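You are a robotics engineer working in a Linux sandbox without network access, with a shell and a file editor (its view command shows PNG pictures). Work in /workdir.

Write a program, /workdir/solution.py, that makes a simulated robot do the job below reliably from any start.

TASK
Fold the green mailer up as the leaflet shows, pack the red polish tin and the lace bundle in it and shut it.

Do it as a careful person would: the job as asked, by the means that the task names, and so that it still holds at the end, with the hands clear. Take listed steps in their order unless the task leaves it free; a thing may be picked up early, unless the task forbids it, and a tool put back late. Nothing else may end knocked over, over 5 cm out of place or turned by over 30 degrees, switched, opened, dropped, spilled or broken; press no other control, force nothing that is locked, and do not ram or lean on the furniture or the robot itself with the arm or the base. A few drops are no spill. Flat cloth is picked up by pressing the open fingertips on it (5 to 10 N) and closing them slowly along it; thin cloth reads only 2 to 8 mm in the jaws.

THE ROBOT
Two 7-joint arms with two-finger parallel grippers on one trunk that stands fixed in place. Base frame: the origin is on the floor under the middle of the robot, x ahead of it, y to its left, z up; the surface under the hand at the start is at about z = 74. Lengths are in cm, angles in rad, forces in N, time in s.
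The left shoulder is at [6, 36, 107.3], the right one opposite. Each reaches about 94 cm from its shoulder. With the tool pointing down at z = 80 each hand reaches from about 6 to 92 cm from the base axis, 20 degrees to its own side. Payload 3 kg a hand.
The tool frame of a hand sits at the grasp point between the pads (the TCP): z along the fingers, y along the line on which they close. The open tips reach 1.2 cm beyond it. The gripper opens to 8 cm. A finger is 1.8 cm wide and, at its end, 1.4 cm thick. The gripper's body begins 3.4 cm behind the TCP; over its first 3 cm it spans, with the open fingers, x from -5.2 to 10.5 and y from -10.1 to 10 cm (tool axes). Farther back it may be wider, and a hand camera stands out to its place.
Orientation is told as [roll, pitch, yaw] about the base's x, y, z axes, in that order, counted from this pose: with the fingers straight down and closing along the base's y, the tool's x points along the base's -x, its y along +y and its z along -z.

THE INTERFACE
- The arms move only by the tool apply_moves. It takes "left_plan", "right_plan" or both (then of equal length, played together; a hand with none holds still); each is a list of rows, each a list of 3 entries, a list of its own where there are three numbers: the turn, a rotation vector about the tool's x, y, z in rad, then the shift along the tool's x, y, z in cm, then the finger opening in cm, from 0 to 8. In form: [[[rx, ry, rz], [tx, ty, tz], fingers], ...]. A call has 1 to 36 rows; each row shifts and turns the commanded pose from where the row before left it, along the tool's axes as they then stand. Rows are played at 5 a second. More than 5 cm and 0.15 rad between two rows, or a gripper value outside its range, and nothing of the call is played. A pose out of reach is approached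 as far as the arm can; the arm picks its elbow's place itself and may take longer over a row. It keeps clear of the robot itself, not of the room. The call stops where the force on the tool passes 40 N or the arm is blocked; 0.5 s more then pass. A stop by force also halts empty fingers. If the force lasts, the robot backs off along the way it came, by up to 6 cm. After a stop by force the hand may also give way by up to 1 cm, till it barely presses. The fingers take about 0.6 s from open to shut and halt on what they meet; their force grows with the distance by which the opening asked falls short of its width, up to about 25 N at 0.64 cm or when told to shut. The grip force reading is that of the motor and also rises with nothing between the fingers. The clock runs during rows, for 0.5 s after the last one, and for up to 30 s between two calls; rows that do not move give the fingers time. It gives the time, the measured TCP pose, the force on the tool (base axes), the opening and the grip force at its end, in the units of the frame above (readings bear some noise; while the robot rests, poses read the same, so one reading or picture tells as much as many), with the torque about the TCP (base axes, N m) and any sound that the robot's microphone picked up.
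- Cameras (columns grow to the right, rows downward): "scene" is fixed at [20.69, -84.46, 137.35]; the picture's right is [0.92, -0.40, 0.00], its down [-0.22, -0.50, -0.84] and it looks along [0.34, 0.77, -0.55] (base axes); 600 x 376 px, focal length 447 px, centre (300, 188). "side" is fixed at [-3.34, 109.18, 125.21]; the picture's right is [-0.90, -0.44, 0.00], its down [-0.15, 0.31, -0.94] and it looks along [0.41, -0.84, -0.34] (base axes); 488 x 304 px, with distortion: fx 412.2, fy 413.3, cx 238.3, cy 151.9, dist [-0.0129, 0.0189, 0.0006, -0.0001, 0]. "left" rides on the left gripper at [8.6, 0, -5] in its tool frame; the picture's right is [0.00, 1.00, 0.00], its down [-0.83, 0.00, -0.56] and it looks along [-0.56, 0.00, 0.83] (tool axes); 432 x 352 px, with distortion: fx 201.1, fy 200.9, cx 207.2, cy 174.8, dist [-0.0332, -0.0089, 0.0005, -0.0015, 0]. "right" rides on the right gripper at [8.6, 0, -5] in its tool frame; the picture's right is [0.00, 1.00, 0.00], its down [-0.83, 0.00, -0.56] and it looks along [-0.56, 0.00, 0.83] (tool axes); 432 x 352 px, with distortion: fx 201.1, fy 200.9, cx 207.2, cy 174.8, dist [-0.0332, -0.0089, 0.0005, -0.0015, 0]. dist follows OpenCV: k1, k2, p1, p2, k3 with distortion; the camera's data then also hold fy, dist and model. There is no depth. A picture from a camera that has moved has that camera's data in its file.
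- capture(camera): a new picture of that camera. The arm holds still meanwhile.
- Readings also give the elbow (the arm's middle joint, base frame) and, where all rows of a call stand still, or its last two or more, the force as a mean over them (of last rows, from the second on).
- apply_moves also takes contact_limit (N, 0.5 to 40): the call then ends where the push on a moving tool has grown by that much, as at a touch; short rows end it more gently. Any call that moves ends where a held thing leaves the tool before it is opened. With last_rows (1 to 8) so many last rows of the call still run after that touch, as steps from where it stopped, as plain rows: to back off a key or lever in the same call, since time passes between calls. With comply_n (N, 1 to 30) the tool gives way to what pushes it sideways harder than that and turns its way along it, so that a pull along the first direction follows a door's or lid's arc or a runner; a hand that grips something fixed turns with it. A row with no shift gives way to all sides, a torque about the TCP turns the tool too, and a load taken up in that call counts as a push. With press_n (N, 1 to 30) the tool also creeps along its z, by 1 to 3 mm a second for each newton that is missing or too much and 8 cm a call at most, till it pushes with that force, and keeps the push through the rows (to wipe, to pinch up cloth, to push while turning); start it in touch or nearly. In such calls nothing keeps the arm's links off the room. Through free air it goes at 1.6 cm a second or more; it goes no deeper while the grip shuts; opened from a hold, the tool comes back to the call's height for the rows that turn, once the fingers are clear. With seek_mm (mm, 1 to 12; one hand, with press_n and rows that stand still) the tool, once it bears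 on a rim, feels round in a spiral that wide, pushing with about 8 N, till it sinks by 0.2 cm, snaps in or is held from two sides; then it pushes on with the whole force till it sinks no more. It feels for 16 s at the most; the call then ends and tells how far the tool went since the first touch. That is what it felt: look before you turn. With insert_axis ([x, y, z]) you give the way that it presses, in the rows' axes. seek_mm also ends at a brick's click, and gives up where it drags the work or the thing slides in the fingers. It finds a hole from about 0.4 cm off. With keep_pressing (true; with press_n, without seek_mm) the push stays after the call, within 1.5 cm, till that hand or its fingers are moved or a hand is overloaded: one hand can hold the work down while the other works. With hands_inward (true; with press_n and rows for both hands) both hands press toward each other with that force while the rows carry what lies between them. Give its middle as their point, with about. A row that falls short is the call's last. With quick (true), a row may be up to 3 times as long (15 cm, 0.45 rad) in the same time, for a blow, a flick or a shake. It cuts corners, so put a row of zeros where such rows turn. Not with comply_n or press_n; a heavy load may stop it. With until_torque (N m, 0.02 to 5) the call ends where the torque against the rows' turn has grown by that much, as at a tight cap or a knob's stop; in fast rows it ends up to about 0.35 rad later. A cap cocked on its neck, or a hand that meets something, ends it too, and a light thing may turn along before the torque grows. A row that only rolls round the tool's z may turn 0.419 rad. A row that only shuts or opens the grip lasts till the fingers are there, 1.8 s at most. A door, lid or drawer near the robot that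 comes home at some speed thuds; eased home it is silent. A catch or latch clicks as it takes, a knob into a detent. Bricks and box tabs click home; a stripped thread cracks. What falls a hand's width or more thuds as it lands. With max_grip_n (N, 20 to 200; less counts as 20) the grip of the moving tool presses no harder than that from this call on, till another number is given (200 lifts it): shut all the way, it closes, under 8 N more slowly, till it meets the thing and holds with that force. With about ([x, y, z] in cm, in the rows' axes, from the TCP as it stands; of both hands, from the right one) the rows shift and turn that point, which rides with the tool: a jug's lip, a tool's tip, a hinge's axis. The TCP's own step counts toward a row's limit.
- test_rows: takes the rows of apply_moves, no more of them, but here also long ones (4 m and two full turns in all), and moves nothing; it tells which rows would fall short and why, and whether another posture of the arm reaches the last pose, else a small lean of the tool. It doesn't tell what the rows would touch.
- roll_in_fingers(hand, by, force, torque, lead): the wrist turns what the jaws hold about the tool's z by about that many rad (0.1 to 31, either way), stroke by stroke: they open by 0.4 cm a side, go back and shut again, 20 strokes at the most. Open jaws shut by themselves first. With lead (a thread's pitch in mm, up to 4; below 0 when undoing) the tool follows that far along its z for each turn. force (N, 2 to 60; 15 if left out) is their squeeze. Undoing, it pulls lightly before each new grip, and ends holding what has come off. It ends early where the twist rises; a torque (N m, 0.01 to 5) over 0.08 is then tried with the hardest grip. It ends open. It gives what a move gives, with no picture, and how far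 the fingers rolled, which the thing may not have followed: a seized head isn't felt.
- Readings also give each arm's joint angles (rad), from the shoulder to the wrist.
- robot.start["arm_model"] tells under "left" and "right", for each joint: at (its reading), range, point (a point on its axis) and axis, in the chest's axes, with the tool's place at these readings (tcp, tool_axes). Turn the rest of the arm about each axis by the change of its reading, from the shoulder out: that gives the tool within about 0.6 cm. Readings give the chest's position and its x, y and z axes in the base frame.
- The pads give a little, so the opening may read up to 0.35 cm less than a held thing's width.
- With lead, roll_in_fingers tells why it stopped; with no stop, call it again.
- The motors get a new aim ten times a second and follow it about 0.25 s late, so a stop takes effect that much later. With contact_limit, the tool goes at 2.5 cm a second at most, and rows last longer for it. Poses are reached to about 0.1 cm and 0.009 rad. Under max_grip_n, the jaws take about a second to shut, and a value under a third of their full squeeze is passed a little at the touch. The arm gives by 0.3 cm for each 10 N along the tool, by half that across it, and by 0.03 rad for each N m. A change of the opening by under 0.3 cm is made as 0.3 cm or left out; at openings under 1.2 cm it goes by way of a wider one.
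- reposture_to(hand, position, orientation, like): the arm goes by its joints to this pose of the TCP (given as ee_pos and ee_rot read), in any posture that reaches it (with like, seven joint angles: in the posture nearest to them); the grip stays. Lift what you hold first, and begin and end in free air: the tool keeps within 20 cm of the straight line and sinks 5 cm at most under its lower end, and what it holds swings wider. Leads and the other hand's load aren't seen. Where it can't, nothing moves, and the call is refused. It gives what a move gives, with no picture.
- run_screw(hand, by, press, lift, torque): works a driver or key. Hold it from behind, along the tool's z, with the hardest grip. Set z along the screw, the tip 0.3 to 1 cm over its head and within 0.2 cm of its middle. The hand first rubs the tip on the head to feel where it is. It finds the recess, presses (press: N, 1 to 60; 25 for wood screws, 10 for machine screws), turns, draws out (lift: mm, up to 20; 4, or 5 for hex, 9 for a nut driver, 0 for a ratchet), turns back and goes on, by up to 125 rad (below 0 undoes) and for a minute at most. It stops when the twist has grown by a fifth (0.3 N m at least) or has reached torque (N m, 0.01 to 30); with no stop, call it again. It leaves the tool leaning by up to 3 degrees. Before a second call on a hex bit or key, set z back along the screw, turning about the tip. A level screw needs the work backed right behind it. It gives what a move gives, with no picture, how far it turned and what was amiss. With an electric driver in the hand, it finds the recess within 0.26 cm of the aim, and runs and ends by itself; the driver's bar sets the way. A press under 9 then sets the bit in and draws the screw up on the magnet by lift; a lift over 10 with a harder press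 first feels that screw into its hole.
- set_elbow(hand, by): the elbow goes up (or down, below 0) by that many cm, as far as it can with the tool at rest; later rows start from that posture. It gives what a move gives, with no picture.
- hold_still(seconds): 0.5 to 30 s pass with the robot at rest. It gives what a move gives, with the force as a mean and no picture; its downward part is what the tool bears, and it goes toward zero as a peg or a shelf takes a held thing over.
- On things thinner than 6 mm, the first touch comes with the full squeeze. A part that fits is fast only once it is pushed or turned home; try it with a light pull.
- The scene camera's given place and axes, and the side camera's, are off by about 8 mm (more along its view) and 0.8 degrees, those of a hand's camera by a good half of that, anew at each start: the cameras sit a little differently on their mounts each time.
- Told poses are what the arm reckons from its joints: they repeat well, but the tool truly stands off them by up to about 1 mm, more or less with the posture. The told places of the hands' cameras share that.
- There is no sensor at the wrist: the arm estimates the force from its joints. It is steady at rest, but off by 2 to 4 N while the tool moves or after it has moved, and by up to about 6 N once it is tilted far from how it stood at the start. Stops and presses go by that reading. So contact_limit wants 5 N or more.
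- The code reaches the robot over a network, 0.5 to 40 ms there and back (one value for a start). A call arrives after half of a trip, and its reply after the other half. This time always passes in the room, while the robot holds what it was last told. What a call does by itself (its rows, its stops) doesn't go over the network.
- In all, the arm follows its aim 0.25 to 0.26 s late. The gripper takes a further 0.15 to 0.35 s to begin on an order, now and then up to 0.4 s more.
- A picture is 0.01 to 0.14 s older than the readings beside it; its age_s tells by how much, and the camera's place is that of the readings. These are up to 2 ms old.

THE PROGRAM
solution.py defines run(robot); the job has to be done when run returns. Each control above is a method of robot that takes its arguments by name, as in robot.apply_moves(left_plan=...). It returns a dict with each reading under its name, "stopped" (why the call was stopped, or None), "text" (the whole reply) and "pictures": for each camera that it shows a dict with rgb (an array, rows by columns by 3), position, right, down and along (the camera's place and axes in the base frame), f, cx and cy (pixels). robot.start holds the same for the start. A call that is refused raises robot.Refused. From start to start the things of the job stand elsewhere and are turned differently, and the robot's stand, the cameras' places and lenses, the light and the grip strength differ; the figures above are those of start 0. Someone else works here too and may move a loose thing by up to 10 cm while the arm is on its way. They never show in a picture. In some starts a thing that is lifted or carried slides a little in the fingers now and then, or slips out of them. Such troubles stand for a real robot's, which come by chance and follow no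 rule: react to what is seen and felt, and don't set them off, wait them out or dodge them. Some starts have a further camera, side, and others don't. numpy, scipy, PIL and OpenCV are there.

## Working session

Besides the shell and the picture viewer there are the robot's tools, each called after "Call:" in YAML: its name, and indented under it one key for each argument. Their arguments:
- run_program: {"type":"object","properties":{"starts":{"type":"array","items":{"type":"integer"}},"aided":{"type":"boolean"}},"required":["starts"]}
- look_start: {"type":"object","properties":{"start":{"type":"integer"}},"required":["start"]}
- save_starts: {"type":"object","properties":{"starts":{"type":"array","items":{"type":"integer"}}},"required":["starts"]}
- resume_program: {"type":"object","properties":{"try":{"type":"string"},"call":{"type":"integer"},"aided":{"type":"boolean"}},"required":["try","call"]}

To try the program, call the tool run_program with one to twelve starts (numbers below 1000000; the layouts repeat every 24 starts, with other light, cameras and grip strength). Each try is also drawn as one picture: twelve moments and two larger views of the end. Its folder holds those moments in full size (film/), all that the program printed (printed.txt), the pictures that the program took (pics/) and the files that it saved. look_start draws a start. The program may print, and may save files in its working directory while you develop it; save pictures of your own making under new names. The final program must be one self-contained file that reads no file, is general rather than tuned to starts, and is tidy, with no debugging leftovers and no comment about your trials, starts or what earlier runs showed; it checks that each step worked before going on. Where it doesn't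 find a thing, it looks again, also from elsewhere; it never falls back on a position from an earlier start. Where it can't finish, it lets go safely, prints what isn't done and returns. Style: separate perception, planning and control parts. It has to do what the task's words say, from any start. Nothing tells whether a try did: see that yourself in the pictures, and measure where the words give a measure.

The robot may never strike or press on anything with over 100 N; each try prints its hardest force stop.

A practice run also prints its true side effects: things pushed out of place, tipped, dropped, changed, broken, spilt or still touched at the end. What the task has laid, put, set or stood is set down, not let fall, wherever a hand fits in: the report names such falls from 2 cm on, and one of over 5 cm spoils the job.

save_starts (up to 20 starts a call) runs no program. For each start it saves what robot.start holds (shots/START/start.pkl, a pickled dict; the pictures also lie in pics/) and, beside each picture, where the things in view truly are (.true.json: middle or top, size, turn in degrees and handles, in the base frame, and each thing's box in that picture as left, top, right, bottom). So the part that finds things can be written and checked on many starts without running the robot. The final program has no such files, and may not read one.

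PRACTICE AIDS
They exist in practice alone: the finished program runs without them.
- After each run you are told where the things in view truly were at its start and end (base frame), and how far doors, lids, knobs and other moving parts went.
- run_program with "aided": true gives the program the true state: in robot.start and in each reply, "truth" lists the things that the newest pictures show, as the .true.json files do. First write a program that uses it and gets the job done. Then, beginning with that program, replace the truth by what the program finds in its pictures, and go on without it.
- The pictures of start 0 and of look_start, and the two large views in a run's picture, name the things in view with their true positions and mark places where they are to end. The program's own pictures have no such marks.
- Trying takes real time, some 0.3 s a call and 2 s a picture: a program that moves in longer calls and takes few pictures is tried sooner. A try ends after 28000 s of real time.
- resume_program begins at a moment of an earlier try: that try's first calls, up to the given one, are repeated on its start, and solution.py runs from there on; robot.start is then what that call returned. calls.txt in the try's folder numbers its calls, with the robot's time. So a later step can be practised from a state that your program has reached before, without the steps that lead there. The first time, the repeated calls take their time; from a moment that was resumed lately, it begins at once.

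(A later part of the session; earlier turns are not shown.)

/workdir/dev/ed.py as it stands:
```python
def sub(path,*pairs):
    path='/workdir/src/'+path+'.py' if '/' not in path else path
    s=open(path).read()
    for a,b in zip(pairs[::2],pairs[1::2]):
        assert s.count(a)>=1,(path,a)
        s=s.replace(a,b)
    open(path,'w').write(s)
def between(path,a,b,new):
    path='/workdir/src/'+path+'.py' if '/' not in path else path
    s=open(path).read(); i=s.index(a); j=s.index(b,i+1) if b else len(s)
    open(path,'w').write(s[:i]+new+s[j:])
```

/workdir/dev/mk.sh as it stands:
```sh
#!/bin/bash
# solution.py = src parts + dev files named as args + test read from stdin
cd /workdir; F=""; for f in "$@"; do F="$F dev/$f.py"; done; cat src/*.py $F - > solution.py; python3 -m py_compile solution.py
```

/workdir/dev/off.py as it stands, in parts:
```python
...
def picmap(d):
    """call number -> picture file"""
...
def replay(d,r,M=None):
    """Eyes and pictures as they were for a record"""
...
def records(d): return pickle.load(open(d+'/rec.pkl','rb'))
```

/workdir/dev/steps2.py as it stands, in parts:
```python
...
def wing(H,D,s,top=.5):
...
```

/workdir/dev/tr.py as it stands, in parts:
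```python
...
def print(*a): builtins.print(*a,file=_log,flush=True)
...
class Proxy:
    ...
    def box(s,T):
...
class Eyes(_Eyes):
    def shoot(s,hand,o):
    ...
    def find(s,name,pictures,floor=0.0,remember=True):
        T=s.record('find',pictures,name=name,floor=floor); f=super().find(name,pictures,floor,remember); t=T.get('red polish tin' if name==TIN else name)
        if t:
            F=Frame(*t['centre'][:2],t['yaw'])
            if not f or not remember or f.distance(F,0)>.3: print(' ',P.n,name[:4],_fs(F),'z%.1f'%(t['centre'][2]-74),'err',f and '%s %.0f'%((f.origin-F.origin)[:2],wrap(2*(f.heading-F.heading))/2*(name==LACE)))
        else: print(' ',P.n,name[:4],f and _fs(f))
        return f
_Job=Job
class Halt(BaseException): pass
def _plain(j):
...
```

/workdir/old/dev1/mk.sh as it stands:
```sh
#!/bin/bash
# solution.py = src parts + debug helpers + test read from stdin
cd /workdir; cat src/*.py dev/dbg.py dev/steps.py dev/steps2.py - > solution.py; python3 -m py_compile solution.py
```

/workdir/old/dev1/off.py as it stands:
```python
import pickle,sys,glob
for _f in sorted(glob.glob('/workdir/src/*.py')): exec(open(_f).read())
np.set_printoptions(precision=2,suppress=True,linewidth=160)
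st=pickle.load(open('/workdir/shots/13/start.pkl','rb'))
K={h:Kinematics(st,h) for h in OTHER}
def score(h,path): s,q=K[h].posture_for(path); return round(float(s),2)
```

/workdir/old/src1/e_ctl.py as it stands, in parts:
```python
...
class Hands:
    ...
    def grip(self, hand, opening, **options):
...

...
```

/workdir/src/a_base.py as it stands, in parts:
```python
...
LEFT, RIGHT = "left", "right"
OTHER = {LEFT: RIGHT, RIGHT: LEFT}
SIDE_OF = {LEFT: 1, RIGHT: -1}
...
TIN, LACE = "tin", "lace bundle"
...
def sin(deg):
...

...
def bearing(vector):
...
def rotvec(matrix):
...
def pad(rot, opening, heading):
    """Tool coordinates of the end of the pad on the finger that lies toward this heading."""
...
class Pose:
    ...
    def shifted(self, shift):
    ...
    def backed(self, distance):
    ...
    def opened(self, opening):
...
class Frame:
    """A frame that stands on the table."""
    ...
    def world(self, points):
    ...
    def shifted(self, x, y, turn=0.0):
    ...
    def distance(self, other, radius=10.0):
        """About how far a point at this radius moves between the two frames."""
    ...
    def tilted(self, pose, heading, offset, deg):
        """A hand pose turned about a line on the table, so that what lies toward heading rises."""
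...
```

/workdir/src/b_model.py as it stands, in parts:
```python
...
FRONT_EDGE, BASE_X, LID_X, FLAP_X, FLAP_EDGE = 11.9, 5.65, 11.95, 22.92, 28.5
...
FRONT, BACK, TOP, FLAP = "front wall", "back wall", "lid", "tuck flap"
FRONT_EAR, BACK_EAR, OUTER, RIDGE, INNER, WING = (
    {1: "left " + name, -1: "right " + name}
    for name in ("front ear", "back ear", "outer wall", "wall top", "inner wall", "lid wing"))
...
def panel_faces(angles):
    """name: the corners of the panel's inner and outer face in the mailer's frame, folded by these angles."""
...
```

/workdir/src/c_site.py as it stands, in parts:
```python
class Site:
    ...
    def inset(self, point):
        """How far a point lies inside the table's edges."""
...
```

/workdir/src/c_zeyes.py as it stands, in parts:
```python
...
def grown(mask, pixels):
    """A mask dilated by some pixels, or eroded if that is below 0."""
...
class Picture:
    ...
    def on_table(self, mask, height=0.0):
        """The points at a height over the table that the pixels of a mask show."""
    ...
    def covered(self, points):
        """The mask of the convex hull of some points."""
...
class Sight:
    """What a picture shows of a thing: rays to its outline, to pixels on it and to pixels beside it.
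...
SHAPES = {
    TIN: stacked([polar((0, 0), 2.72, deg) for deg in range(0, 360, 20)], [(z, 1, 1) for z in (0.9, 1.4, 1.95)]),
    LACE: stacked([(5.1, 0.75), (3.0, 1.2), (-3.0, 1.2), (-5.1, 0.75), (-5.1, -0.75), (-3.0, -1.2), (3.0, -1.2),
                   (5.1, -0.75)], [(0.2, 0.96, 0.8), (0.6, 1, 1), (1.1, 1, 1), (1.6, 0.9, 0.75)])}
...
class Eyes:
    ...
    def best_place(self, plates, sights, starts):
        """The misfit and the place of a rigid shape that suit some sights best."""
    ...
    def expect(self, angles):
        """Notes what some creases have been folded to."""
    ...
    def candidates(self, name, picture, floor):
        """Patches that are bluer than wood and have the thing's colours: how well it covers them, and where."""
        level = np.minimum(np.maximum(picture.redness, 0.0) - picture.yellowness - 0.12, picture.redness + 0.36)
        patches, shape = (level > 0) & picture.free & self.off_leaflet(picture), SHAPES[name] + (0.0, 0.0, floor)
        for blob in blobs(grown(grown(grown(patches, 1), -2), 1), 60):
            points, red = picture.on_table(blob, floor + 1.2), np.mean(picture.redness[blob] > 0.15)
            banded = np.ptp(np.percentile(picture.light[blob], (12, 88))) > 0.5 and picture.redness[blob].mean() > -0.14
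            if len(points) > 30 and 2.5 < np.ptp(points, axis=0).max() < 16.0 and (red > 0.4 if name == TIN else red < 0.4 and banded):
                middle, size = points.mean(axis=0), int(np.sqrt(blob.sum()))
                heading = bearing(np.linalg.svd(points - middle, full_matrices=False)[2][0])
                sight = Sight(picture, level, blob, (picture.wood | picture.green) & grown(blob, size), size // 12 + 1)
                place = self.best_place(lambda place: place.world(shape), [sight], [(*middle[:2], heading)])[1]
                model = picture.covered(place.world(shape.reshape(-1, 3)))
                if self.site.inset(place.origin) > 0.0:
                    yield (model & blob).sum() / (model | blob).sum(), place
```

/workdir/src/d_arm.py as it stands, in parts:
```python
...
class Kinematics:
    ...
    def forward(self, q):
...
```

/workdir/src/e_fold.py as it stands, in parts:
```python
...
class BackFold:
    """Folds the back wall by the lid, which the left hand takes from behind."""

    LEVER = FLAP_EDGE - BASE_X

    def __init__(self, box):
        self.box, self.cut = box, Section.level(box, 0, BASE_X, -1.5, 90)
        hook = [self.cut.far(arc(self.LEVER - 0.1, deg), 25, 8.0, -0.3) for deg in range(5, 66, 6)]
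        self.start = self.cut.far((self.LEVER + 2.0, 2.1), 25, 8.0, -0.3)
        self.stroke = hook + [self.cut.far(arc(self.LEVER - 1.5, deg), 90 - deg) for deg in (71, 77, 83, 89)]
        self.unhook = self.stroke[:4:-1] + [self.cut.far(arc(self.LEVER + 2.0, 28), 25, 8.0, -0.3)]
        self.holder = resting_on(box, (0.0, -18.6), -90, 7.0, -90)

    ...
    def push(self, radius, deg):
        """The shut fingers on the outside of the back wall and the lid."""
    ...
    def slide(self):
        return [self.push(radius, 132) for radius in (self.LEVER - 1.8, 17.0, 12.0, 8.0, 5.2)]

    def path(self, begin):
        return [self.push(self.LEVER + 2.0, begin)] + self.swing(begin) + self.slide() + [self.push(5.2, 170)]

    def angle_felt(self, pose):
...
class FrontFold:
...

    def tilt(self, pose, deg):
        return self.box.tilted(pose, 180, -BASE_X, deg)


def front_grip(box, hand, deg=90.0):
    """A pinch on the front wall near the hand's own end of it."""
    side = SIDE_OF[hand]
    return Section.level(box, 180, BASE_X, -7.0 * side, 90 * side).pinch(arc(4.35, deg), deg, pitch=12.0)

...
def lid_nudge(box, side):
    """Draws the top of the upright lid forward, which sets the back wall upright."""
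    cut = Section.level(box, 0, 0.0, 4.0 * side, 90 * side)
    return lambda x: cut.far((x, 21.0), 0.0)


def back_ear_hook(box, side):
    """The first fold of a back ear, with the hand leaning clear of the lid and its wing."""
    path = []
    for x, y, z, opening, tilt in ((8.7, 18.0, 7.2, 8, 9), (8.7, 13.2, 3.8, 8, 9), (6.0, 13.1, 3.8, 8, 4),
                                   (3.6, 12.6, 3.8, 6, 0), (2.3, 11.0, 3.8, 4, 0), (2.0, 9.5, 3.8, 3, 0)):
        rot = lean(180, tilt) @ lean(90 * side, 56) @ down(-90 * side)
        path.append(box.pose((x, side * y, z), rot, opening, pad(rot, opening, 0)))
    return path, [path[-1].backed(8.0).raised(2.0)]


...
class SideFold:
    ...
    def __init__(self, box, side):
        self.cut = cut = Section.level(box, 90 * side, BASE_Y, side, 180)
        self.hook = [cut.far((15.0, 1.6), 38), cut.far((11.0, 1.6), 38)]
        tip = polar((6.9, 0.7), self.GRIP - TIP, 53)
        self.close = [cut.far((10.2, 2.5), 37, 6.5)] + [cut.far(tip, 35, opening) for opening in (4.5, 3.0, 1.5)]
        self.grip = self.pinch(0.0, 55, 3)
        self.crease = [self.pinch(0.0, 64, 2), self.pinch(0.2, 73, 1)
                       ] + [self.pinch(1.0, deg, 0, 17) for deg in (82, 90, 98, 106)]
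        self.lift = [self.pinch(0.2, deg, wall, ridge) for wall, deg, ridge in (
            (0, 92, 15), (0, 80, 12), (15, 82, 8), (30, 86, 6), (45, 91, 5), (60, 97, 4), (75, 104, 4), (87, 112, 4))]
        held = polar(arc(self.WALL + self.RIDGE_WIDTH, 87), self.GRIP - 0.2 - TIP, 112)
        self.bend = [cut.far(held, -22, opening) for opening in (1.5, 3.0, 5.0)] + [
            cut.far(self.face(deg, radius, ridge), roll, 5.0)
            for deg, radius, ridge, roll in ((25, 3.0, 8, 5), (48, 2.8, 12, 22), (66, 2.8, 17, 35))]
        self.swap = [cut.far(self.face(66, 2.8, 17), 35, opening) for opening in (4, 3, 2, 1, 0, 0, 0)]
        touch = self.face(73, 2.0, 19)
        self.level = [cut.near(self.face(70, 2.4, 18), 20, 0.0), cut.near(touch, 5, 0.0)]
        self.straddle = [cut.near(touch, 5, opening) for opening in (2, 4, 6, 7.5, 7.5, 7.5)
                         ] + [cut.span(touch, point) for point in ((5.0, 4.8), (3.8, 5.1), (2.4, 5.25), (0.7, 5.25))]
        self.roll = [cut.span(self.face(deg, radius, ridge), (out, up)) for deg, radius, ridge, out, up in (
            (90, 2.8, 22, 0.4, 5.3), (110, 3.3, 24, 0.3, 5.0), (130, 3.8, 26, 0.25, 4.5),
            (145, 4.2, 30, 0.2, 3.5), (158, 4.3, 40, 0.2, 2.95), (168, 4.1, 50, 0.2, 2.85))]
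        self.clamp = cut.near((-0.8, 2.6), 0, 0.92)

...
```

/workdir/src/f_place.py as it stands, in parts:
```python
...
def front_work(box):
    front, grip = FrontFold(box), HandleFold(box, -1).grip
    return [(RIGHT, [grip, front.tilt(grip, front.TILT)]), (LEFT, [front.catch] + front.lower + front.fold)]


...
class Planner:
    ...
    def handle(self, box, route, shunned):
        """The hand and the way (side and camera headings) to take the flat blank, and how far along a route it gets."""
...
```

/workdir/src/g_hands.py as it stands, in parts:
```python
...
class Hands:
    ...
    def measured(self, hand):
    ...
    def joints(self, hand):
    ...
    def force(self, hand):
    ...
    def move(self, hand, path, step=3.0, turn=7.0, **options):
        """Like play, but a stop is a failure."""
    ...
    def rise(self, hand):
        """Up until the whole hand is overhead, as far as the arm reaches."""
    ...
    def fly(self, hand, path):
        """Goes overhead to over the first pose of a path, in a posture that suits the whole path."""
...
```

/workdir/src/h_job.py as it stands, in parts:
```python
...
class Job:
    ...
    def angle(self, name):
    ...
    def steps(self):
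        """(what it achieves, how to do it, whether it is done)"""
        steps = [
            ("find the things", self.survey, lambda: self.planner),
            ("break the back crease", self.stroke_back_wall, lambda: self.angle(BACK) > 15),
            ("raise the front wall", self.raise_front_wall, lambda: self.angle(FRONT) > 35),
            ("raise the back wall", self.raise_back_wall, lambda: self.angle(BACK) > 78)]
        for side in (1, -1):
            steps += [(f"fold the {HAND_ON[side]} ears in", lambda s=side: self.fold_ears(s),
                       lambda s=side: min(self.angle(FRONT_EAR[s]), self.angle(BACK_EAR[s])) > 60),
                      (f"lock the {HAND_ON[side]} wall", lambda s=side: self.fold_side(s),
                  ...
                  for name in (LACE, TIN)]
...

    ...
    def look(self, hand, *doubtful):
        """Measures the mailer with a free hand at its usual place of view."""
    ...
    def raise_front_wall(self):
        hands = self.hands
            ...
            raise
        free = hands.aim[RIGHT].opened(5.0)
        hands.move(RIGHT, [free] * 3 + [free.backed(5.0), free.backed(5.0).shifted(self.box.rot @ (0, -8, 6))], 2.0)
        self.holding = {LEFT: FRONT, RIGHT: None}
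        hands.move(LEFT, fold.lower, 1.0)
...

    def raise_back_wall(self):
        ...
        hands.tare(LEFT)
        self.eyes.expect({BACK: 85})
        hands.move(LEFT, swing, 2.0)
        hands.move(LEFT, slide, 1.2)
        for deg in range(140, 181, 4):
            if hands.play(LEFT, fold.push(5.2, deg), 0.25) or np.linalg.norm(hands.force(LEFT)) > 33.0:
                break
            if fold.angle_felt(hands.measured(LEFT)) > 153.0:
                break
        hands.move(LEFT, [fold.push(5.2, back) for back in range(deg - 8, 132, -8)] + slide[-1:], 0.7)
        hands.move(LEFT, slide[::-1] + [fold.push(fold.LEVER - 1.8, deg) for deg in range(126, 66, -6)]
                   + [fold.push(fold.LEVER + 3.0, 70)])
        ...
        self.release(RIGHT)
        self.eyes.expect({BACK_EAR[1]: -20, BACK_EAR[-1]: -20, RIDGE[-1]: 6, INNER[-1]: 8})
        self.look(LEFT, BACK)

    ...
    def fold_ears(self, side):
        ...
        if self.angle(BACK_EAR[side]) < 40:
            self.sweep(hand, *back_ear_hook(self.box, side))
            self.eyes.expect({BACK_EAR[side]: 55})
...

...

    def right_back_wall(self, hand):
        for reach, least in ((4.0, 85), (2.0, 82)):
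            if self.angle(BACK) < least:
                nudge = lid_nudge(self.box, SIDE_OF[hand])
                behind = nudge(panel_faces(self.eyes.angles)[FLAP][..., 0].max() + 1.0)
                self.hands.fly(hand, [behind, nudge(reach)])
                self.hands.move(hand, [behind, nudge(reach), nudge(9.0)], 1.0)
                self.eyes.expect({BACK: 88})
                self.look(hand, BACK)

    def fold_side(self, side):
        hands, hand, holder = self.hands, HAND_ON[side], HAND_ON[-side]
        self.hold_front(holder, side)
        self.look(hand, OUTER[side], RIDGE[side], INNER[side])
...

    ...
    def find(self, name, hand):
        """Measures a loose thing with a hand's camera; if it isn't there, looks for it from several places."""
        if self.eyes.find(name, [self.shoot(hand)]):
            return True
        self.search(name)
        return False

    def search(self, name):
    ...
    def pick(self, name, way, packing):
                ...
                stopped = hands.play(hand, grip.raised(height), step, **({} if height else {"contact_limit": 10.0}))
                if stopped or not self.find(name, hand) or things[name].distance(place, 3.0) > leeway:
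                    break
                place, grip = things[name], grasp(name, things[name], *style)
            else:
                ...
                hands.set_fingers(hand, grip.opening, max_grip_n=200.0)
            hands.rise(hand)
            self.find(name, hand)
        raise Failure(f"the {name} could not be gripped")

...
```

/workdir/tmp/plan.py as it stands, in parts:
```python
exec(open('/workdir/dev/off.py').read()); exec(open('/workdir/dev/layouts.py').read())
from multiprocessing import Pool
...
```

```bash
cd /workdir && f=runs/084_start13/detail.txt; sed -n '/^19[0-9] \|^20[0-2] /p' $f | sed 's/ R(.*\/[67].[0-9][0-9]//; s/<module>//; s/box.*//; s/raise_back_wall//' | grep = | cut -c1-100; awk '$1>=252 && $1<=306' $f | sed 's/ R(.*\/0.[23][0-9]//; s/<module>//; s/box.*//; s/\/lock_side//;s/\/fold_side//' | grep -E 'bw=|lwt=[5-9]' | cut -c1-100;  grep click runs/084_start13/log.txt
```

```text
190 :1583/ L*(3.5,-1.5,4.4)F[3 3 5]/0.00 bw=137 rbe=-2 lbe=-2 
191 :1583/ L*(3.3,-1.5,4.4)F[5 1 6]/0.00 bw=139 rbe=-5 lbe=-5 
192 :1583/ L*(3.1,-1.5,4.3)F[6 2 7]/0.00 bw=142 rbe=-10 lbe=-10 
193 :1583/ L*(2.9,-1.6,4.2)F[ 6  4 12]/0.00 bw=144 rbe=-16 lbe=-16 
194 :1583/ L*(2.7,-1.5,4.1)F[ 6  3 12]/0.00 bw=146 rbe=-20 lbe=-20 
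195 :1583/ L*(2.5,-1.6,4.0)F[ 6  6 19]/0.00 bw=148 lid=3 rbe=-26 lbe=-26 
196 :1583/ L*(2.4,-1.6,3.8)F[ 7  7 22]/0.00 bw=150 rbe=-31 lbe=-31 
197 :1587/ L*(4.0,-1.5,4.5)F[0 0 0]/0.00 bw=131 rbe=-13 lbe=-13 
198 :1588/ L*(16.4,-1.6,24.7)F[-2  0 -1]/0.00 lid=1 bw=85 
199 :1590/ L(16.4,-1.6,24.7)F[-2  0  0]/0.00 R*(0.0,-21.1,8.8)F[0 1 0]/6.95 riw=8 rwt=6 
252 right_back_wall:1642 L*(5.1,3.9,22.3)F[-1 -1 -3]/7.96 lid=1 bw=85 
254 fly:1295/look bw=84 
261 raise_side:1674 L(-1.1,22.4,5.0)F[-1 -1  0]/7.96 R*(-5.9,-7.4,6.8)F[0 1 0]/0.29 fw=83 row=2 bw=8
264 raise_side:1677 L*(-1.1,19.1,5.2)F[ 0 -2 -2]/1.51 liw=6 lwt=6 low=21 
268 raise_side:1682 L*(-1.2,7.8,9.3)F[-2  0  1]/0.00 liw=88 lwt=11 lfe=88 low=72 lbe=84 bw=75 
270 fold_side:1661/ L*(-1.1,9.9,7.5)F[-2  1  1]/3.85 lwt=8 liw=76 low=84 lbe=87 
273 lock_side:1690 L*(-1.1,8.9,4.3)F[ 0  0 -3]/2.34 bw=77 
275 bear_down:1267 L*(-1.0,9.7,3.8)F[ -3 -10  11]/1.26 liw=122 lwt=52 bw=79 
278 bear_down:1267 L*(-1.0,9.6,3.6)F[-2 -4 19]/1.37 bw=80 
279 bear_down:1267 L*(-1.0,9.6,3.6)F[-4 -1 26]/1.33 lwt=51 
283 lock_side:1689 L*(-1.1,9.5,3.7)F[-1  0  1]/0.90 liw=121 lwt=58 
284 lock_side:1690 L*(-1.1,9.5,3.7)F[0 0 2]/1.08 lwt=55 
285 bear_down:1267 L*(-1.0,9.5,3.6)F[-1 -1  0]/1.01 lwt=57 
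286 bear_down:1267 L*(-1.0,9.5,3.5)F[-3 -2  4]/1.01 lwt=58 
287 bear_down:1267 L*(-1.0,9.5,3.5)F[-1 -1  8]/1.01 liw=120 bw=81 
289 bear_down:1267 L*(-1.0,9.5,3.5)F[ 0  2 18]/1.01 liw=118 lwt=60 
290 bear_down:1267 L*(-1.0,9.5,3.5)F[ 3  1 19]/1.01 liw=117 lwt=61 
291 bear_down:1267 L*(-1.0,9.5,3.5)F[ 1  2 25]/1.04 liw=114 lwt=64 
292 bear_down:1267 L*(-1.0,9.5,3.4)F[ 3  3 29]/1.04 liw=112 lwt=67 
293 lock_side:1695 L*(-1.0,9.5,3.5)F[0 0 0]/2.09 lwt=60 
296 lock_side:1690 L*(-1.1,9.5,3.7)F[0 1 0]/0.97 lwt=59 
298 bear_down:1267 L*(-1.0,9.5,3.5)F[0 0 3]/0.97 lwt=61 
299 bear_down:1267 L*(-1.0,9.5,3.5)F[0 0 6]/0.94 liw=117 lwt=63 
300 bear_down:1267 L*(-1.0,9.5,3.5)F[0 0 9]/0.97 liw=115 lwt=65 
301 bear_down:1267 L*(-0.9,9.5,3.4)F[ 2  2 14]/1.01 liw=112 lwt=67 
302 bear_down:1267 L*(-1.0,9.5,3.4)F[ 4  1 18]/1.01 liw=110 lwt=69 
303 bear_down:1267 L*(-1.0,9.5,3.4)F[ 6  0 20]/1.04 liw=108 lwt=70 bw=82 
304 bear_down:1267 L*(-1.0,9.4,3.3)F[ 8  0 25]/1.04 liw=106 lwt=73 
305 bear_down:1267 L*(-1.0,9.5,3.3)F[10 -4 27]/1.04 liw=100 lwt=80 
306 bear_down:1267 L*(-1.1,9.5,3.3)F[ 9 -3 30]/1.04 lwt=81 
   ~ 306 heard: click, click
   ~ 395 heard: click, click
```

```bash
cd /workdir && export OMP_NUM_THREADS=1
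cat > tmp/l.py <<'E'
exec(open('/workdir/dev/off.py').read())
out={TIN:[],LACE:[]}
for d in sorted(glob.glob('/workdir/runs/08[234]*')):
    M=picmap(d)
    for r in records(d):
        t=r['T'].get('red polish tin' if r.get('name')==TIN else LACE)
        if r['kind']=='find' and t and len(r['pics'])==1:
            E,P=replay(d,r,M); p=P[0]; F=Frame(*t['centre'][:2],t['yaw'])
            m=grown(p.covered(F.world(SHAPES[r['name']].reshape(-1,3)+(0,0,r['floor']))),-2)&p.free
            if m.sum()>100: out[r['name']].append([*np.percentile(p.redness[m],(15,50,85)),np.mean(p.redness[m]>.15),np.ptp(np.percentile(p.light[m],(12,88))),np.median(p.yellowness[m])])
for k,v in out.items(): print(k,len(v)); print(np.percentile(v,(0,10,50,90,100),axis=0))
E
python tmp/l.py
```

```text
tin 179
[[-0.07  0.    0.25  0.34  0.53 -0.31]
 [-0.01  0.08  0.3   0.41  0.57 -0.27]
 [ 0.05  0.18  0.48  0.62  0.86 -0.26]
 [ 0.17  0.32  0.61  0.88  1.06 -0.24]
 [ 0.2   0.35  0.65  0.93  1.1  -0.23]]
lace bundle 58
[[-0.17 -0.14  0.01  0.    1.15 -0.25]
 [-0.16 -0.09  0.03  0.    1.23 -0.24]
 [-0.16 -0.07  0.08  0.01  1.44 -0.23]
 [-0.16 -0.06  0.1   0.03  1.64 -0.21]
 [-0.15 -0.01  0.11  0.05  1.74 -0.2 ]]
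```

```bash
cd /workdir && export OMP_NUM_THREADS=1; python - <<'E'
exec(open('dev/ed.py').read())
between('c_zeyes','            points, red = picture.on_table(blob',None,'''            points, red = picture.on_table(blob, floor + 1.2), np.mean(picture.redness[blob] > 0.15) > 0.18
            banded = np.ptp(np.percentile(picture.light[blob], (12, 88))) > 0.5 and picture.redness[blob].mean() > -0.14
            if len(points) > 30 and 2.5 < np.ptp(points, axis=0).max() < 16.0 and (name == TIN or banded and not red):
                middle, size = points.mean(axis=0), int(np.sqrt(blob.sum()))
                heading = bearing(np.linalg.svd(points - middle, full_matrices=False)[2][0])
                sight = Sight(picture, level, blob, (picture.wood | picture.green) & grown(blob, size), size // 12 + 1)
                place = self.best_place(lambda place: place.world(shape), [sight], [(*middle[:2], heading)])[1]
                model = picture.covered(place.world(shape.reshape(-1, 3)))
                bare_tin = name == TIN and not red      # its underside is known by the shape alone
                if self.site.inset(place.origin) > 0.0:
                    yield (model & blob).sum() / (model | blob).sum() - 0.25 * bare_tin, place
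''')
sub('e_fold','''for point in ((5.0, 4.8), (3.8, 5.1), (2.4, 5.25), (0.7, 5.25))]''','''for point in ((4.9, 4.0), (3.9, 4.0), (2.8, 4.6), (1.6, 5.15), (0.7, 5.25))]''',
'''    LEVER = FLAP_EDGE - BASE_X
''','''    LEVER, PRESS = FLAP_EDGE - BASE_X, 5.7      # from the back crease to the flap's end and to where it is pressed
''','12.0, 8.0, 5.2)]','12.0, 8.0, self.PRESS)]','[self.push(5.2, 170)]','[self.push(self.PRESS, 175)]',
'''def back_ear_hook(box, side):
    """The first fold of a back ear, with the hand leaning clear of the lid and its wing."""
    path = []
    for x, y, z, opening, tilt in ((8.7, 18.0, 7.2, 8, 9), (8.7, 13.2, 3.8, 8, 9), (6.0, 13.1, 3.8, 8, 4),''',
'''def back_ear_hook(box, side, ear=-25.0):
    """The first fold of a back ear from this angle, with the hand leaning clear of the lid and its wing."""
    path, behind = [], max(8.7, 7.5 - 5.2 * sin(ear))
    for x, y, z, opening, tilt in ((behind, 18.0, 7.2, 8, 9), (behind, 13.2, 3.8, 8, 9), (6.0, 13.1, 3.8, 8, 4),''',
'''    """Draws the top of the upright lid forward, which sets the back wall upright."""''','''    """The open fingers astride the top of the upright lid, by the X of the far pad. The back wall follows the lid."""''',
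'''    def tilt(self, pose, deg):
        return self.box.tilted(pose, 180, -BASE_X, deg)
''','''    def tilt(self, pose, deg):
        return self.box.tilted(pose, 180, -BASE_X, deg)

    def retreat(self, grip):
        """The way by which the right hand leaves the tilted handle."""
        free = grip.opened(5.0)
        return [free] * 3 + [free.backed(3.5), free.backed(3.5).shifted(self.box.rot @ (-1.5, -7.0, 5.0))]
''')
sub('f_place','''    return [(RIGHT, [grip, front.tilt(grip, front.TILT)]), (LEFT''','''    return [(RIGHT, [grip] + front.retreat(front.tilt(grip, front.TILT))), (LEFT''')
sub('h_job','''        free = hands.aim[RIGHT].opened(5.0)
        hands.move(RIGHT, [free] * 3 + [free.backed(5.0), free.backed(5.0).shifted(self.box.rot @ (0, -8, 6))], 2.0)
''','''        hands.move(RIGHT, fold.retreat(hands.aim[RIGHT]), 2.0)
''',
'''        for deg in range(140, 181, 4):
            if hands.play(LEFT, fold.push(5.2, deg), 0.25) or np.linalg.norm(hands.force(LEFT)) > 33.0:
                break
            if fold.angle_felt(hands.measured(LEFT)) > 153.0:
                break
        hands.move(LEFT, [fold.push(5.2, back) for back in range(deg - 8, 132, -8)] + slide[-1:], 0.7)
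''','''        for deg in (*range(144, 160, 5), *range(162, 185, 2)):
            if hands.play(LEFT, fold.push(fold.PRESS, deg), 0.25) or np.linalg.norm(hands.force(LEFT)) > 34.0:
                break
            if fold.angle_felt(hands.measured(LEFT)) > 160.0:
                break
        hands.move(LEFT, [fold.push(fold.PRESS, back) for back in range(deg - 8, 132, -8)] + slide[-1:], 0.7)
''','self.eyes.expect({BACK: 85})','self.eyes.expect({BACK: 90})','{BACK_EAR[1]: -20, BACK_EAR[-1]: -20,','{BACK_EAR[1]: -25, BACK_EAR[-1]: -25,',
'back_ear_hook(self.box, side))','back_ear_hook(self.box, side, self.angle(BACK_EAR[side])))',
'''                if stopped or not self.find(name, hand) or things[name].distance(place, 3.0) > leeway:
                    break
''','''                seen = not stopped and self.eyes.find(name, [self.shoot(hand)])
                if stopped or (height and not seen) or things[name].distance(place, 3.0) > leeway:
                    break
''','''            hands.rise(hand)
            self.find(name, hand)
''','''            hands.rise(hand)
            self.find(name, hand)
''','''        if self.eyes.find(name, [self.shoot(hand)]):
            return True
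        self.search(name)
        return False
''','''        if not self.eyes.find(name, [self.shoot(hand)]):
            self.search(name)
''')
between('h_job','    def right_back_wall(self','    def fold_side(self','''    def right_back_wall(self, hand):
        """The side walls lock only with the back wall upright, and pass the lid only if it doesn't lean forward."""
        for harder in (0.0, 1.5, 3.0):
            lid, nudge = self.angle(BACK) + 0.5 * self.angle(TOP), lid_nudge(self.box, SIDE_OF[hand])
            astride = nudge(panel_faces(self.eyes.angles)[FLAP][..., 0].mean() + 4.0)
            if lid > 92.0 or self.angle(BACK) < 86.5 - harder:
                goal = nudge(15.2 + harder if lid > 92.0 else 5.0 - harder)
                self.hands.fly(hand, [astride, goal])
                self.hands.move(hand, [astride, goal, nudge(10.0)], 1.0)
                self.eyes.expect({BACK: 88})
                self.look(hand, BACK)

''')
sub('/workdir/dev/tr.py','_Job=Job\n','''_Hands=Hands
class Hands(_Hands):
    def play(s,hand,path,*a,**k):
        a0=s.aim[hand]; why=super().play(hand,path,*a,**k)
        if why and 'reach' in why:
            goal=path[-1] if isinstance(path,list) else path; here=s.aim[hand]; o=s.aim[OTHER[hand]]
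            print('     at',here.p,'z',here.rot[:,2],'x',here.rot[:,0],'goal',goal.p,'q',s.joints(hand),'other',o.p,str(s.state[why])[:200])
            try:
                r=P.r.test_rows(**{hand+'_plan':[[rotvec(here.rot.T@goal.rot).tolist(),(here.rot.T@(goal.p-here.p)).tolist(),goal.opening]]}); P.n+=1; print('     T',r['text'][:330].replace('\\n',' '))
            except Exception as e: print('     T',repr(e)[:200])
        return why
_Job=Job
''')
E
dev/mk.sh tr <<< "TRIES=2"
```

```text
(no output)
```

Call:
run_program:
  starts: [7,16,21,9]
  aided: true

```text
start 7: the program ran to its end; ended at 110 s after 82 calls; force stops 0; side effects: none; picture: runs/085_start7/film.png
truly, at the start (base frame, cm): green mailer middle [51.4, -6.1, 74.1], turned -106.0 degrees; red polish tin middle [32.7, 30.9, 75.0], turned -167.0 degrees; green mailer inside top [51.8, -6.3, 74.3], turned -106.0 degrees; lace bundle middle [31.3, -23.5, 74.8], turned -19.0 degrees; leaflet middle [72.3, -48.1, 87.3], turned -106.0 degrees; green mailer left inner wall middle [57.0, 13.0, 74.1], turned to 0.0 degrees (shut 90.0, open 0.0); green mailer right lid wing middle [65.1, -21.6, 74.1], turned to 0.0 degrees (shut 90.0, open 0.0); green mailer left wall top middle [56.0, 9.7, 74.1], turned to 0.0 degrees (shut 90.0, open 0.0); green mailer right back ear middle [56.4, -20.1, 74.1], turned to 0.0 degrees (shut 90.0, open 0.0); green mailer left outer wall middle [55.0, 6.3, 74.1], turned to -0.0 degrees (shut 90.0, open 0.0); green mailer left front ear middle [46.4, 7.8, 74.1], turned to -0.0 degrees (shut 90.0, open 0.0); green mailer right inner wall middle [45.9, -25.3, 74.1], turned to 0.0 degrees (shut 90.0, open 0.0); green mailer right wall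 top middle [46.8, -22.0, 74.1], turned to 0.0 degrees (shut 90.0, open 0.0); green mailer right outer wall middle [47.8, -18.6, 74.1], turned to -0.0 degrees (shut 90.0, open 0.0); green mailer left back ear middle [63.1, 3.0, 74.1], turned to 0.0 degrees (shut 90.0, open 0.0); green mailer lid middle [68.2, -11.0, 74.1], turned to -0.0 degrees (shut 90.0, open 0.0)
truly, at the end (base frame, cm): green mailer middle [51.4, -6.1, 74.1], turned -106.0 degrees; red polish tin middle [32.7, 30.9, 75.0], turned -167.0 degrees; green mailer inside top [51.8, -6.3, 74.3], turned -106.0 degrees; lace bundle middle [31.3, -23.5, 74.8], turned -19.0 degrees; green mailer right inner wall middle [45.9, -25.3, 74.1], turned to 0.0 degrees (shut 90.0, open 0.0); green mailer right wall top middle [46.8, -22.0, 74.1], turned to 0.0 degrees (shut 90.0, open 0.0); green mailer right outer wall middle [47.8, -18.6, 74.1], turned to -0.0 degrees (shut 90.0, open 0.0); green mailer right back ear middle [56.4, -20.1, 74.1], turned to 0.0 degrees (shut 90.0, open 0.0); green mailer right front ear middle [39.7, -15.2, 74.1], turned to -0.0 degrees (shut 90.0, open 0.0); green mailer right lid wing middle [65.1, -21.6, 74.1], turned to 0.0 degrees (shut 90.0, open 0.0); leaflet middle [72.3, -48.1, 87.3], turned -106.0 degrees
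truly, parts that move: green mailer left inner wall turns from 90 (shut) to 0 (open) degrees: 0 at the start, 0 to 0 on the way, 0 at the end; green mailer right lid wing turns from 90 (shut) to 0 (open) degrees: 0 at the start, 0 to 0 on the way, 0 at the end; green mailer left wall top turns from 90 (shut) to 0 (open) degrees: 0 at the start, 0 to 0 on the way, 0 at the end; green mailer right back ear turns from 90 (shut) to 0 (open) degrees: 0 at the start, 0 to 0 on the way, 0 at the end; green mailer left outer wall turns from 90 (shut) to 0 (open) degrees: -0 at the start, -0 to -0 on the way, -0 at the end; green mailer left front ear turns from 90 (shut) to 0 (open) degrees: -0 at the start, -0 to -0 on the way, -0 at the end; green mailer right inner wall turns from 90 (shut) to 0 (open) degrees: 0 at the start, 0 to 0 on the way, 0 at the end; green mailer right wall top turns from 90 (shut) to 0 (open) degrees: 0 at the start, 0 to 0 on the way, 0 at the end

start 16: the program ran to its end; ended at 839 s after 548 calls; force stops 1, the hardest at 40 N; side effects: none; picture: runs/085_start16/film.png
truly, at the start (base frame, cm): green mailer middle [44.8, 4.0, 74.1], turned -105.0 degrees; red polish tin middle [38.6, 31.1, 75.0], turned -117.0 degrees; green mailer inside top [45.2, 3.9, 74.3], turned -105.0 degrees; lace bundle middle [30.0, -27.7, 74.8], turned -136.0 degrees; green mailer left inner wall middle [49.9, 23.3, 74.1], turned to 0.0 degrees (shut 90.0, open 0.0); green mailer left wall top middle [49.0, 19.9, 74.1], turned to 0.0 degrees (shut 90.0, open 0.0); green mailer left back ear middle [56.3, 13.4, 74.1], turned to 0.0 degrees (shut 90.0, open 0.0); green mailer left outer wall middle [48.1, 16.6, 74.1], turned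 to -0.0 degrees (shut 90.0, open 0.0); leaflet middle [65.7, -38.3, 87.3], turned -72.0 degrees; green mailer left lid wing middle [64.5, 10.2, 74.1], turned to 0.0 degrees (shut 90.0, open 0.0); green mailer left front ear middle [39.5, 17.8, 74.1], turned to -0.0 degrees (shut 90.0, open 0.0); green mailer back wall middle [53.3, 1.7, 74.1], turned to -0.0 degrees (shut 90.0, open 0.0); green mailer right lid wing middle [58.8, -11.1, 74.1], turned to 0.0 degrees (shut 90.0, open 0.0); green mailer lid middle [61.7, -0.5, 74.1], turned to -0.0 degrees (shut 90.0, open 0.0); green mailer right back ear middle [50.1, -9.8, 74.1], turned to 0.0 degrees (shut 90.0, open 0.0); green mailer front wall middle [36.3, 6.3, 74.1], turned to 0.0 degrees (shut 90.0, open 0.0)
truly, at the end (base frame, cm): green mailer middle [54.2, 8.1, 74.1], turned -85.0 degrees; red polish tin middle [31.0, 53.9, 75.0], turned -117.0 degrees; green mailer inside top [54.6, 8.2, 74.3], turned -85.0 degrees; lace bundle middle [37.1, -36.0, 74.8], turned -136.0 degrees; green mailer left lid wing middle [60.1, 19.7, 85.9], turned to 0.0 degrees (shut 90.0, open 0.0); green mailer left inner wall middle [52.8, 24.0, 78.4], turned to 88.0 degrees (shut 90.0, open 0.0); leaflet middle [65.6, -38.4, 87.3], turned -72.0 degrees; green mailer left wall top middle [52.8, 24.4, 75.3], turned to 5.4 degrees (shut 90.0, open 0.0); green mailer right lid wing middle [62.0, -2.3, 85.9], turned to 0.5 degrees (shut 90.0, open 0.0); green mailer tuck flap middle [61.8, 8.8, 94.1], turned to 0.9 degrees (shut 90.0, open 0.0); green mailer left front ear middle [47.9, 17.8, 78.0], turned to 73.8 degrees (shut 90.0, open 0.0); green mailer left back ear middle [56.9, 18.5, 77.4], turned to 75.2 degrees (shut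 90.0, open 0.0); green mailer left outer wall middle [53.1, 21.0, 74.7], turned to 10.1 degrees (shut 90.0, open 0.0); green mailer right inner wall middle [56.0, -11.6, 75.0], turned to 8.1 degrees (shut 90.0, open 0.0); green mailer right front ear middle [47.9, -4.5, 76.6], turned to 0.3 degrees (shut 90.0, open 0.0); green mailer right wall top middle [55.7, -8.3, 74.2], turned to 5.0 degrees (shut 90.0, open 0.0)
truly, parts that move: green mailer left inner wall turns from 90 (shut) to 0 (open) degrees: 0 at the start, 0 to 154.4 on the way, 88 at the end; green mailer left wall top turns from 90 (shut) to 0 (open) degrees: 0 at the start, 0 to 22.4 on the way, 5.4 at the end; green mailer left back ear turns from 90 (shut) to 0 (open) degrees: 0 at the start, -61.3 to 151.2 on the way, 75.2 at the end; green mailer left outer wall turns from 90 (shut) to 0 (open) degrees: -0 at the start, -7.9 to 87 on the way, 10.1 at the end; green mailer left lid wing turns from 90 (shut) to 0 (open) degrees: 0 at the start, 0 to 0 on the way, 0 at the end; green mailer left front ear turns from 90 (shut) to 0 (open) degrees: -0 at the start, -1.5 to 161.5 on the way, 73.8 at the end; green mailer back wall turns from 90 (shut) to 0 (open) degrees: -0 at the start, -0.4 to 158.8 on the way, 84 at the end; green mailer right lid wing turns from 90 (shut) to 0 (open) degrees: 0 at the start, 0 to 0.6 on the way, 0.5 at the end

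start 21: the program ran to its end; ended at 249 s after 149 calls; force stops 0; side effects: none; picture: runs/085_start21/film.png
truly, at the start (base frame, cm): green mailer middle [55.3, 9.7, 74.1], turned 63.0 degrees; red polish tin middle [62.4, 41.3, 75.0], turned -95.0 degrees; green mailer inside top [54.9, 9.9, 74.3], turned 63.0 degrees; lace bundle middle [36.3, -34.9, 74.8], turned 18.0 degrees; green mailer left front ear middle [57.6, -4.9, 74.1], turned to -0.0 degrees (shut 90.0, open 0.0); green mailer left inner wall middle [46.2, -8.0, 74.1], turned to 0.0 degrees (shut 90.0, open 0.0); green mailer left wall top middle [47.8, -4.9, 74.1], turned to 0.0 degrees (shut 90.0, open 0.0); green mailer left outer wall middle [49.4, -1.8, 74.1], turned to -0.0 degrees (shut 90.0, open 0.0); leaflet middle [74.1, -35.2, 87.3], turned -81.0 degrees; green mailer front wall middle [63.1, 5.8, 74.1], turned to 0.0 degrees (shut 90.0, open 0.0); green mailer left back ear middle [42.1, 3.0, 74.1], turned to 0.0 degrees (shut 90.0, open 0.0); green mailer right inner wall middle [64.4, 27.5, 74.1], turned to 0.0 degrees (shut 90.0, open 0.0); green mailer right back ear middle [53.0, 24.4, 74.1], turned to 0.0 degrees (shut 90.0, open 0.0); green mailer right wall top middle [62.8, 24.4, 74.1], turned to 0.0 degrees (shut 90.0, open 0.0); green mailer right lid wing middle [44.8, 27.5, 74.1], turned to 0.0 degrees (shut 90.0, open 0.0); green mailer right outer wall middle [61.2, 21.3, 74.1], turned to -0.0 degrees (shut 90.0, open 0.0)
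truly, at the end (base frame, cm): green mailer middle [47.6, 9.8, 74.1], turned -24.0 degrees; red polish tin middle [62.4, 41.3, 75.0], turned -95.0 degrees; green mailer inside top [47.8, 10.2, 74.3], turned -24.0 degrees; lace bundle middle [36.3, -34.9, 74.8], turned 18.0 degrees; green mailer left lid wing middle [44.7, 30.3, 74.2], turned to 0.0 degrees (shut 90.0, open 0.0); green mailer tuck flap middle [58.2, 33.3, 74.2], turned to -0.0 degrees (shut 90.0, open 0.0); green mailer lid middle [54.8, 25.7, 74.2], turned to 0.1 degrees (shut 90.0, open 0.0); green mailer left back ear middle [40.2, 22.6, 74.2], turned to 0.3 degrees (shut 90.0, open 0.0); green mailer back wall middle [51.2, 17.8, 74.1], turned to -0.0 degrees (shut 90.0, open 0.0); leaflet middle [74.1, -35.2, 87.3], turned -81.0 degrees; green mailer right lid wing middle [64.9, 21.2, 74.2], turned to 0.5 degrees (shut 90.0, open 0.0); green mailer left inner wall middle [29.7, 17.9, 75.9], turned to 14.3 degrees (shut 90.0, open 0.0)
truly, parts that move: green mailer left front ear turns from 90 (shut) to 0 (open) degrees: -0 at the start, -0 to 0.1 on the way, 0.1 at the end; green mailer left inner wall turns from 90 (shut) to 0 (open) degrees: 0 at the start, 0 to 30.3 on the way, 14.3 at the end; green mailer left wall top turns from 90 (shut) to 0 (open) degrees: 0 at the start, 0 to 19.7 on the way, 7.2 at the end; green mailer left outer wall turns from 90 (shut) to 0 (open) degrees: -0 at the start, -0 to 15.4 on the way, 3.2 at the end; green mailer front wall turns from 90 (shut) to 0 (open) degrees: 0 at the start, 0 to 0.5 on the way, 0.5 at the end; green mailer left back ear turns from 90 (shut) to 0 (open) degrees: 0 at the start, 0 to 0.3 on the way, 0.3 at the end; green mailer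 right inner wall turns from 90 (shut) to 0 (open) degrees: 0 at the start, 0 to 0 on the way, 0 at the end; green mailer right back ear turns from 90 (shut) to 0 (open) degrees: 0 at the start, 0 to 0.6 on the way, 0.5 at the end

start 9: the program ran to its end; ended at 1092 s after 619 calls; force stops 0; side effects: none; picture: runs/085_start9/film.png
truly, at the start (base frame, cm): green mailer middle [56.8, -2.3, 74.1], turned -161.0 degrees; red polish tin middle [35.7, 28.0, 75.0], turned 171.0 degrees; green mailer inside top [56.9, -2.6, 74.3], turned -161.0 degrees; lace bundle middle [46.5, -35.4, 74.8], turned -51.0 degrees; green mailer right lid wing middle [52.1, -22.4, 74.1], turned to 0.0 degrees (shut 90.0, open 0.0); green mailer right back ear middle [48.3, -14.4, 74.1], turned to 0.0 degrees (shut 90.0, open 0.0); green mailer lid middle [62.5, -18.8, 74.1], turned to -0.0 degrees (shut 90.0, open 0.0); green mailer tuck flap middle [65.2, -26.6, 74.1], turned to -0.0 degrees (shut 90.0, open 0.0); green mailer back wall middle [59.7, -10.6, 74.1], turned to -0.0 degrees (shut 90.0, open 0.0); green mailer right outer wall middle [44.5, -6.5, 74.1], turned to -0.0 degrees (shut 90.0, open 0.0); green mailer right wall top middle [41.2, -7.7, 74.1], turned to 0.0 degrees (shut 90.0, open 0.0); green mailer right inner wall middle [38.0, -8.8, 74.1], turned to 0.0 degrees (shut 90.0, open 0.0); green mailer left front ear middle [65.3, 9.9, 74.1], turned to -0.0 degrees (shut 90.0, open 0.0); green mailer left lid wing middle [72.9, -15.2, 74.1], turned to 0.0 degrees (shut 90.0, open 0.0); green mailer front wall middle [53.9, 6.0, 74.1], turned to 0.0 degrees (shut 90.0, open 0.0); green mailer left back ear middle [71.0, -6.5, 74.1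], turned to 0.0 degrees (shut 90.0, open 0.0)
truly, at the end (base frame, cm): green mailer middle [49.6, 11.1, 74.1], turned -97.0 degrees; red polish tin middle [48.5, 14.8, 75.3], turned 164.0 degrees; green mailer inside top [50.0, 11.1, 74.3], turned -97.0 degrees; lace bundle middle [49.4, 8.3, 75.1], turned 23.0 degrees; green mailer left wall top middle [50.7, 20.6, 80.5], turned to 86.5 degrees (shut 90.0, open 0.0); green mailer left front ear middle [47.6, 21.0, 77.2], turned to 89.5 degrees (shut 90.0, open 0.0); green mailer left outer wall middle [50.8, 20.9, 77.3], turned to 89.6 degrees (shut 90.0, open 0.0); green mailer left lid wing middle [50.7, 19.6, 77.9], turned to 94.1 degrees (shut 90.0, open 0.0); green mailer left inner wall middle [50.7, 20.2, 77.4], turned to 92.9 degrees (shut 90.0, open 0.0); green mailer left back ear middle [53.8, 20.2, 77.1], turned to 89.5 degrees (shut 90.0, open 0.0); green mailer lid middle [49.6, 11.1, 80.2], turned to 91.2 degrees (shut 90.0, open 0.0); green mailer front wall middle [43.9, 11.8, 77.3], turned to 89.2 degrees (shut 90.0, open 0.0); green mailer tuck flap middle [44.2, 11.8, 77.2], turned to 88.4 degrees (shut 90.0, open 0.0); green mailer right wall top middle [48.4, 1.7, 80.5], turned to 86.1 degrees (shut 90.0, open 0.0)
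truly, parts that move: green mailer right lid wing turns from 90 (shut) to 0 (open) degrees: 0 at the start, 0 to 172 on the way, 91.7 at the end; green mailer right back ear turns from 90 (shut) to 0 (open) degrees: 0 at the start, -58.3 to 161.7 on the way, 89.5 at the end; green mailer lid turns from 90 (shut) to 0 (open) degrees: -0 at the start, -0.5 to 91.3 on the way, 91.2 at the end; green mailer tuck flap turns from 90 (shut) to 0 (open) degrees: -0 at the start, -0 to 106 on the way, 88.4 at the end; green mailer back wall turns from 90 (shut) to 0 (open) degrees: -0 at the start, -0.4 to 157.9 on the way, 91.2 at the end; green mailer right outer wall turns from 90 (shut) to 0 (open) degrees: -0 at the start, -2 to 90.5 on the way, 89.6 at the end; green mailer right wall top turns from 90 (shut) to 0 (open) degrees: 0 at the start, -0.2 to 89.4 on the way, 86.1 at the end; green mailer right inner wall turns from 90 (shut) to 0 (open) degrees: 0 at the start, -0.1 to 133.8 on the way, 93.3 at the end
```

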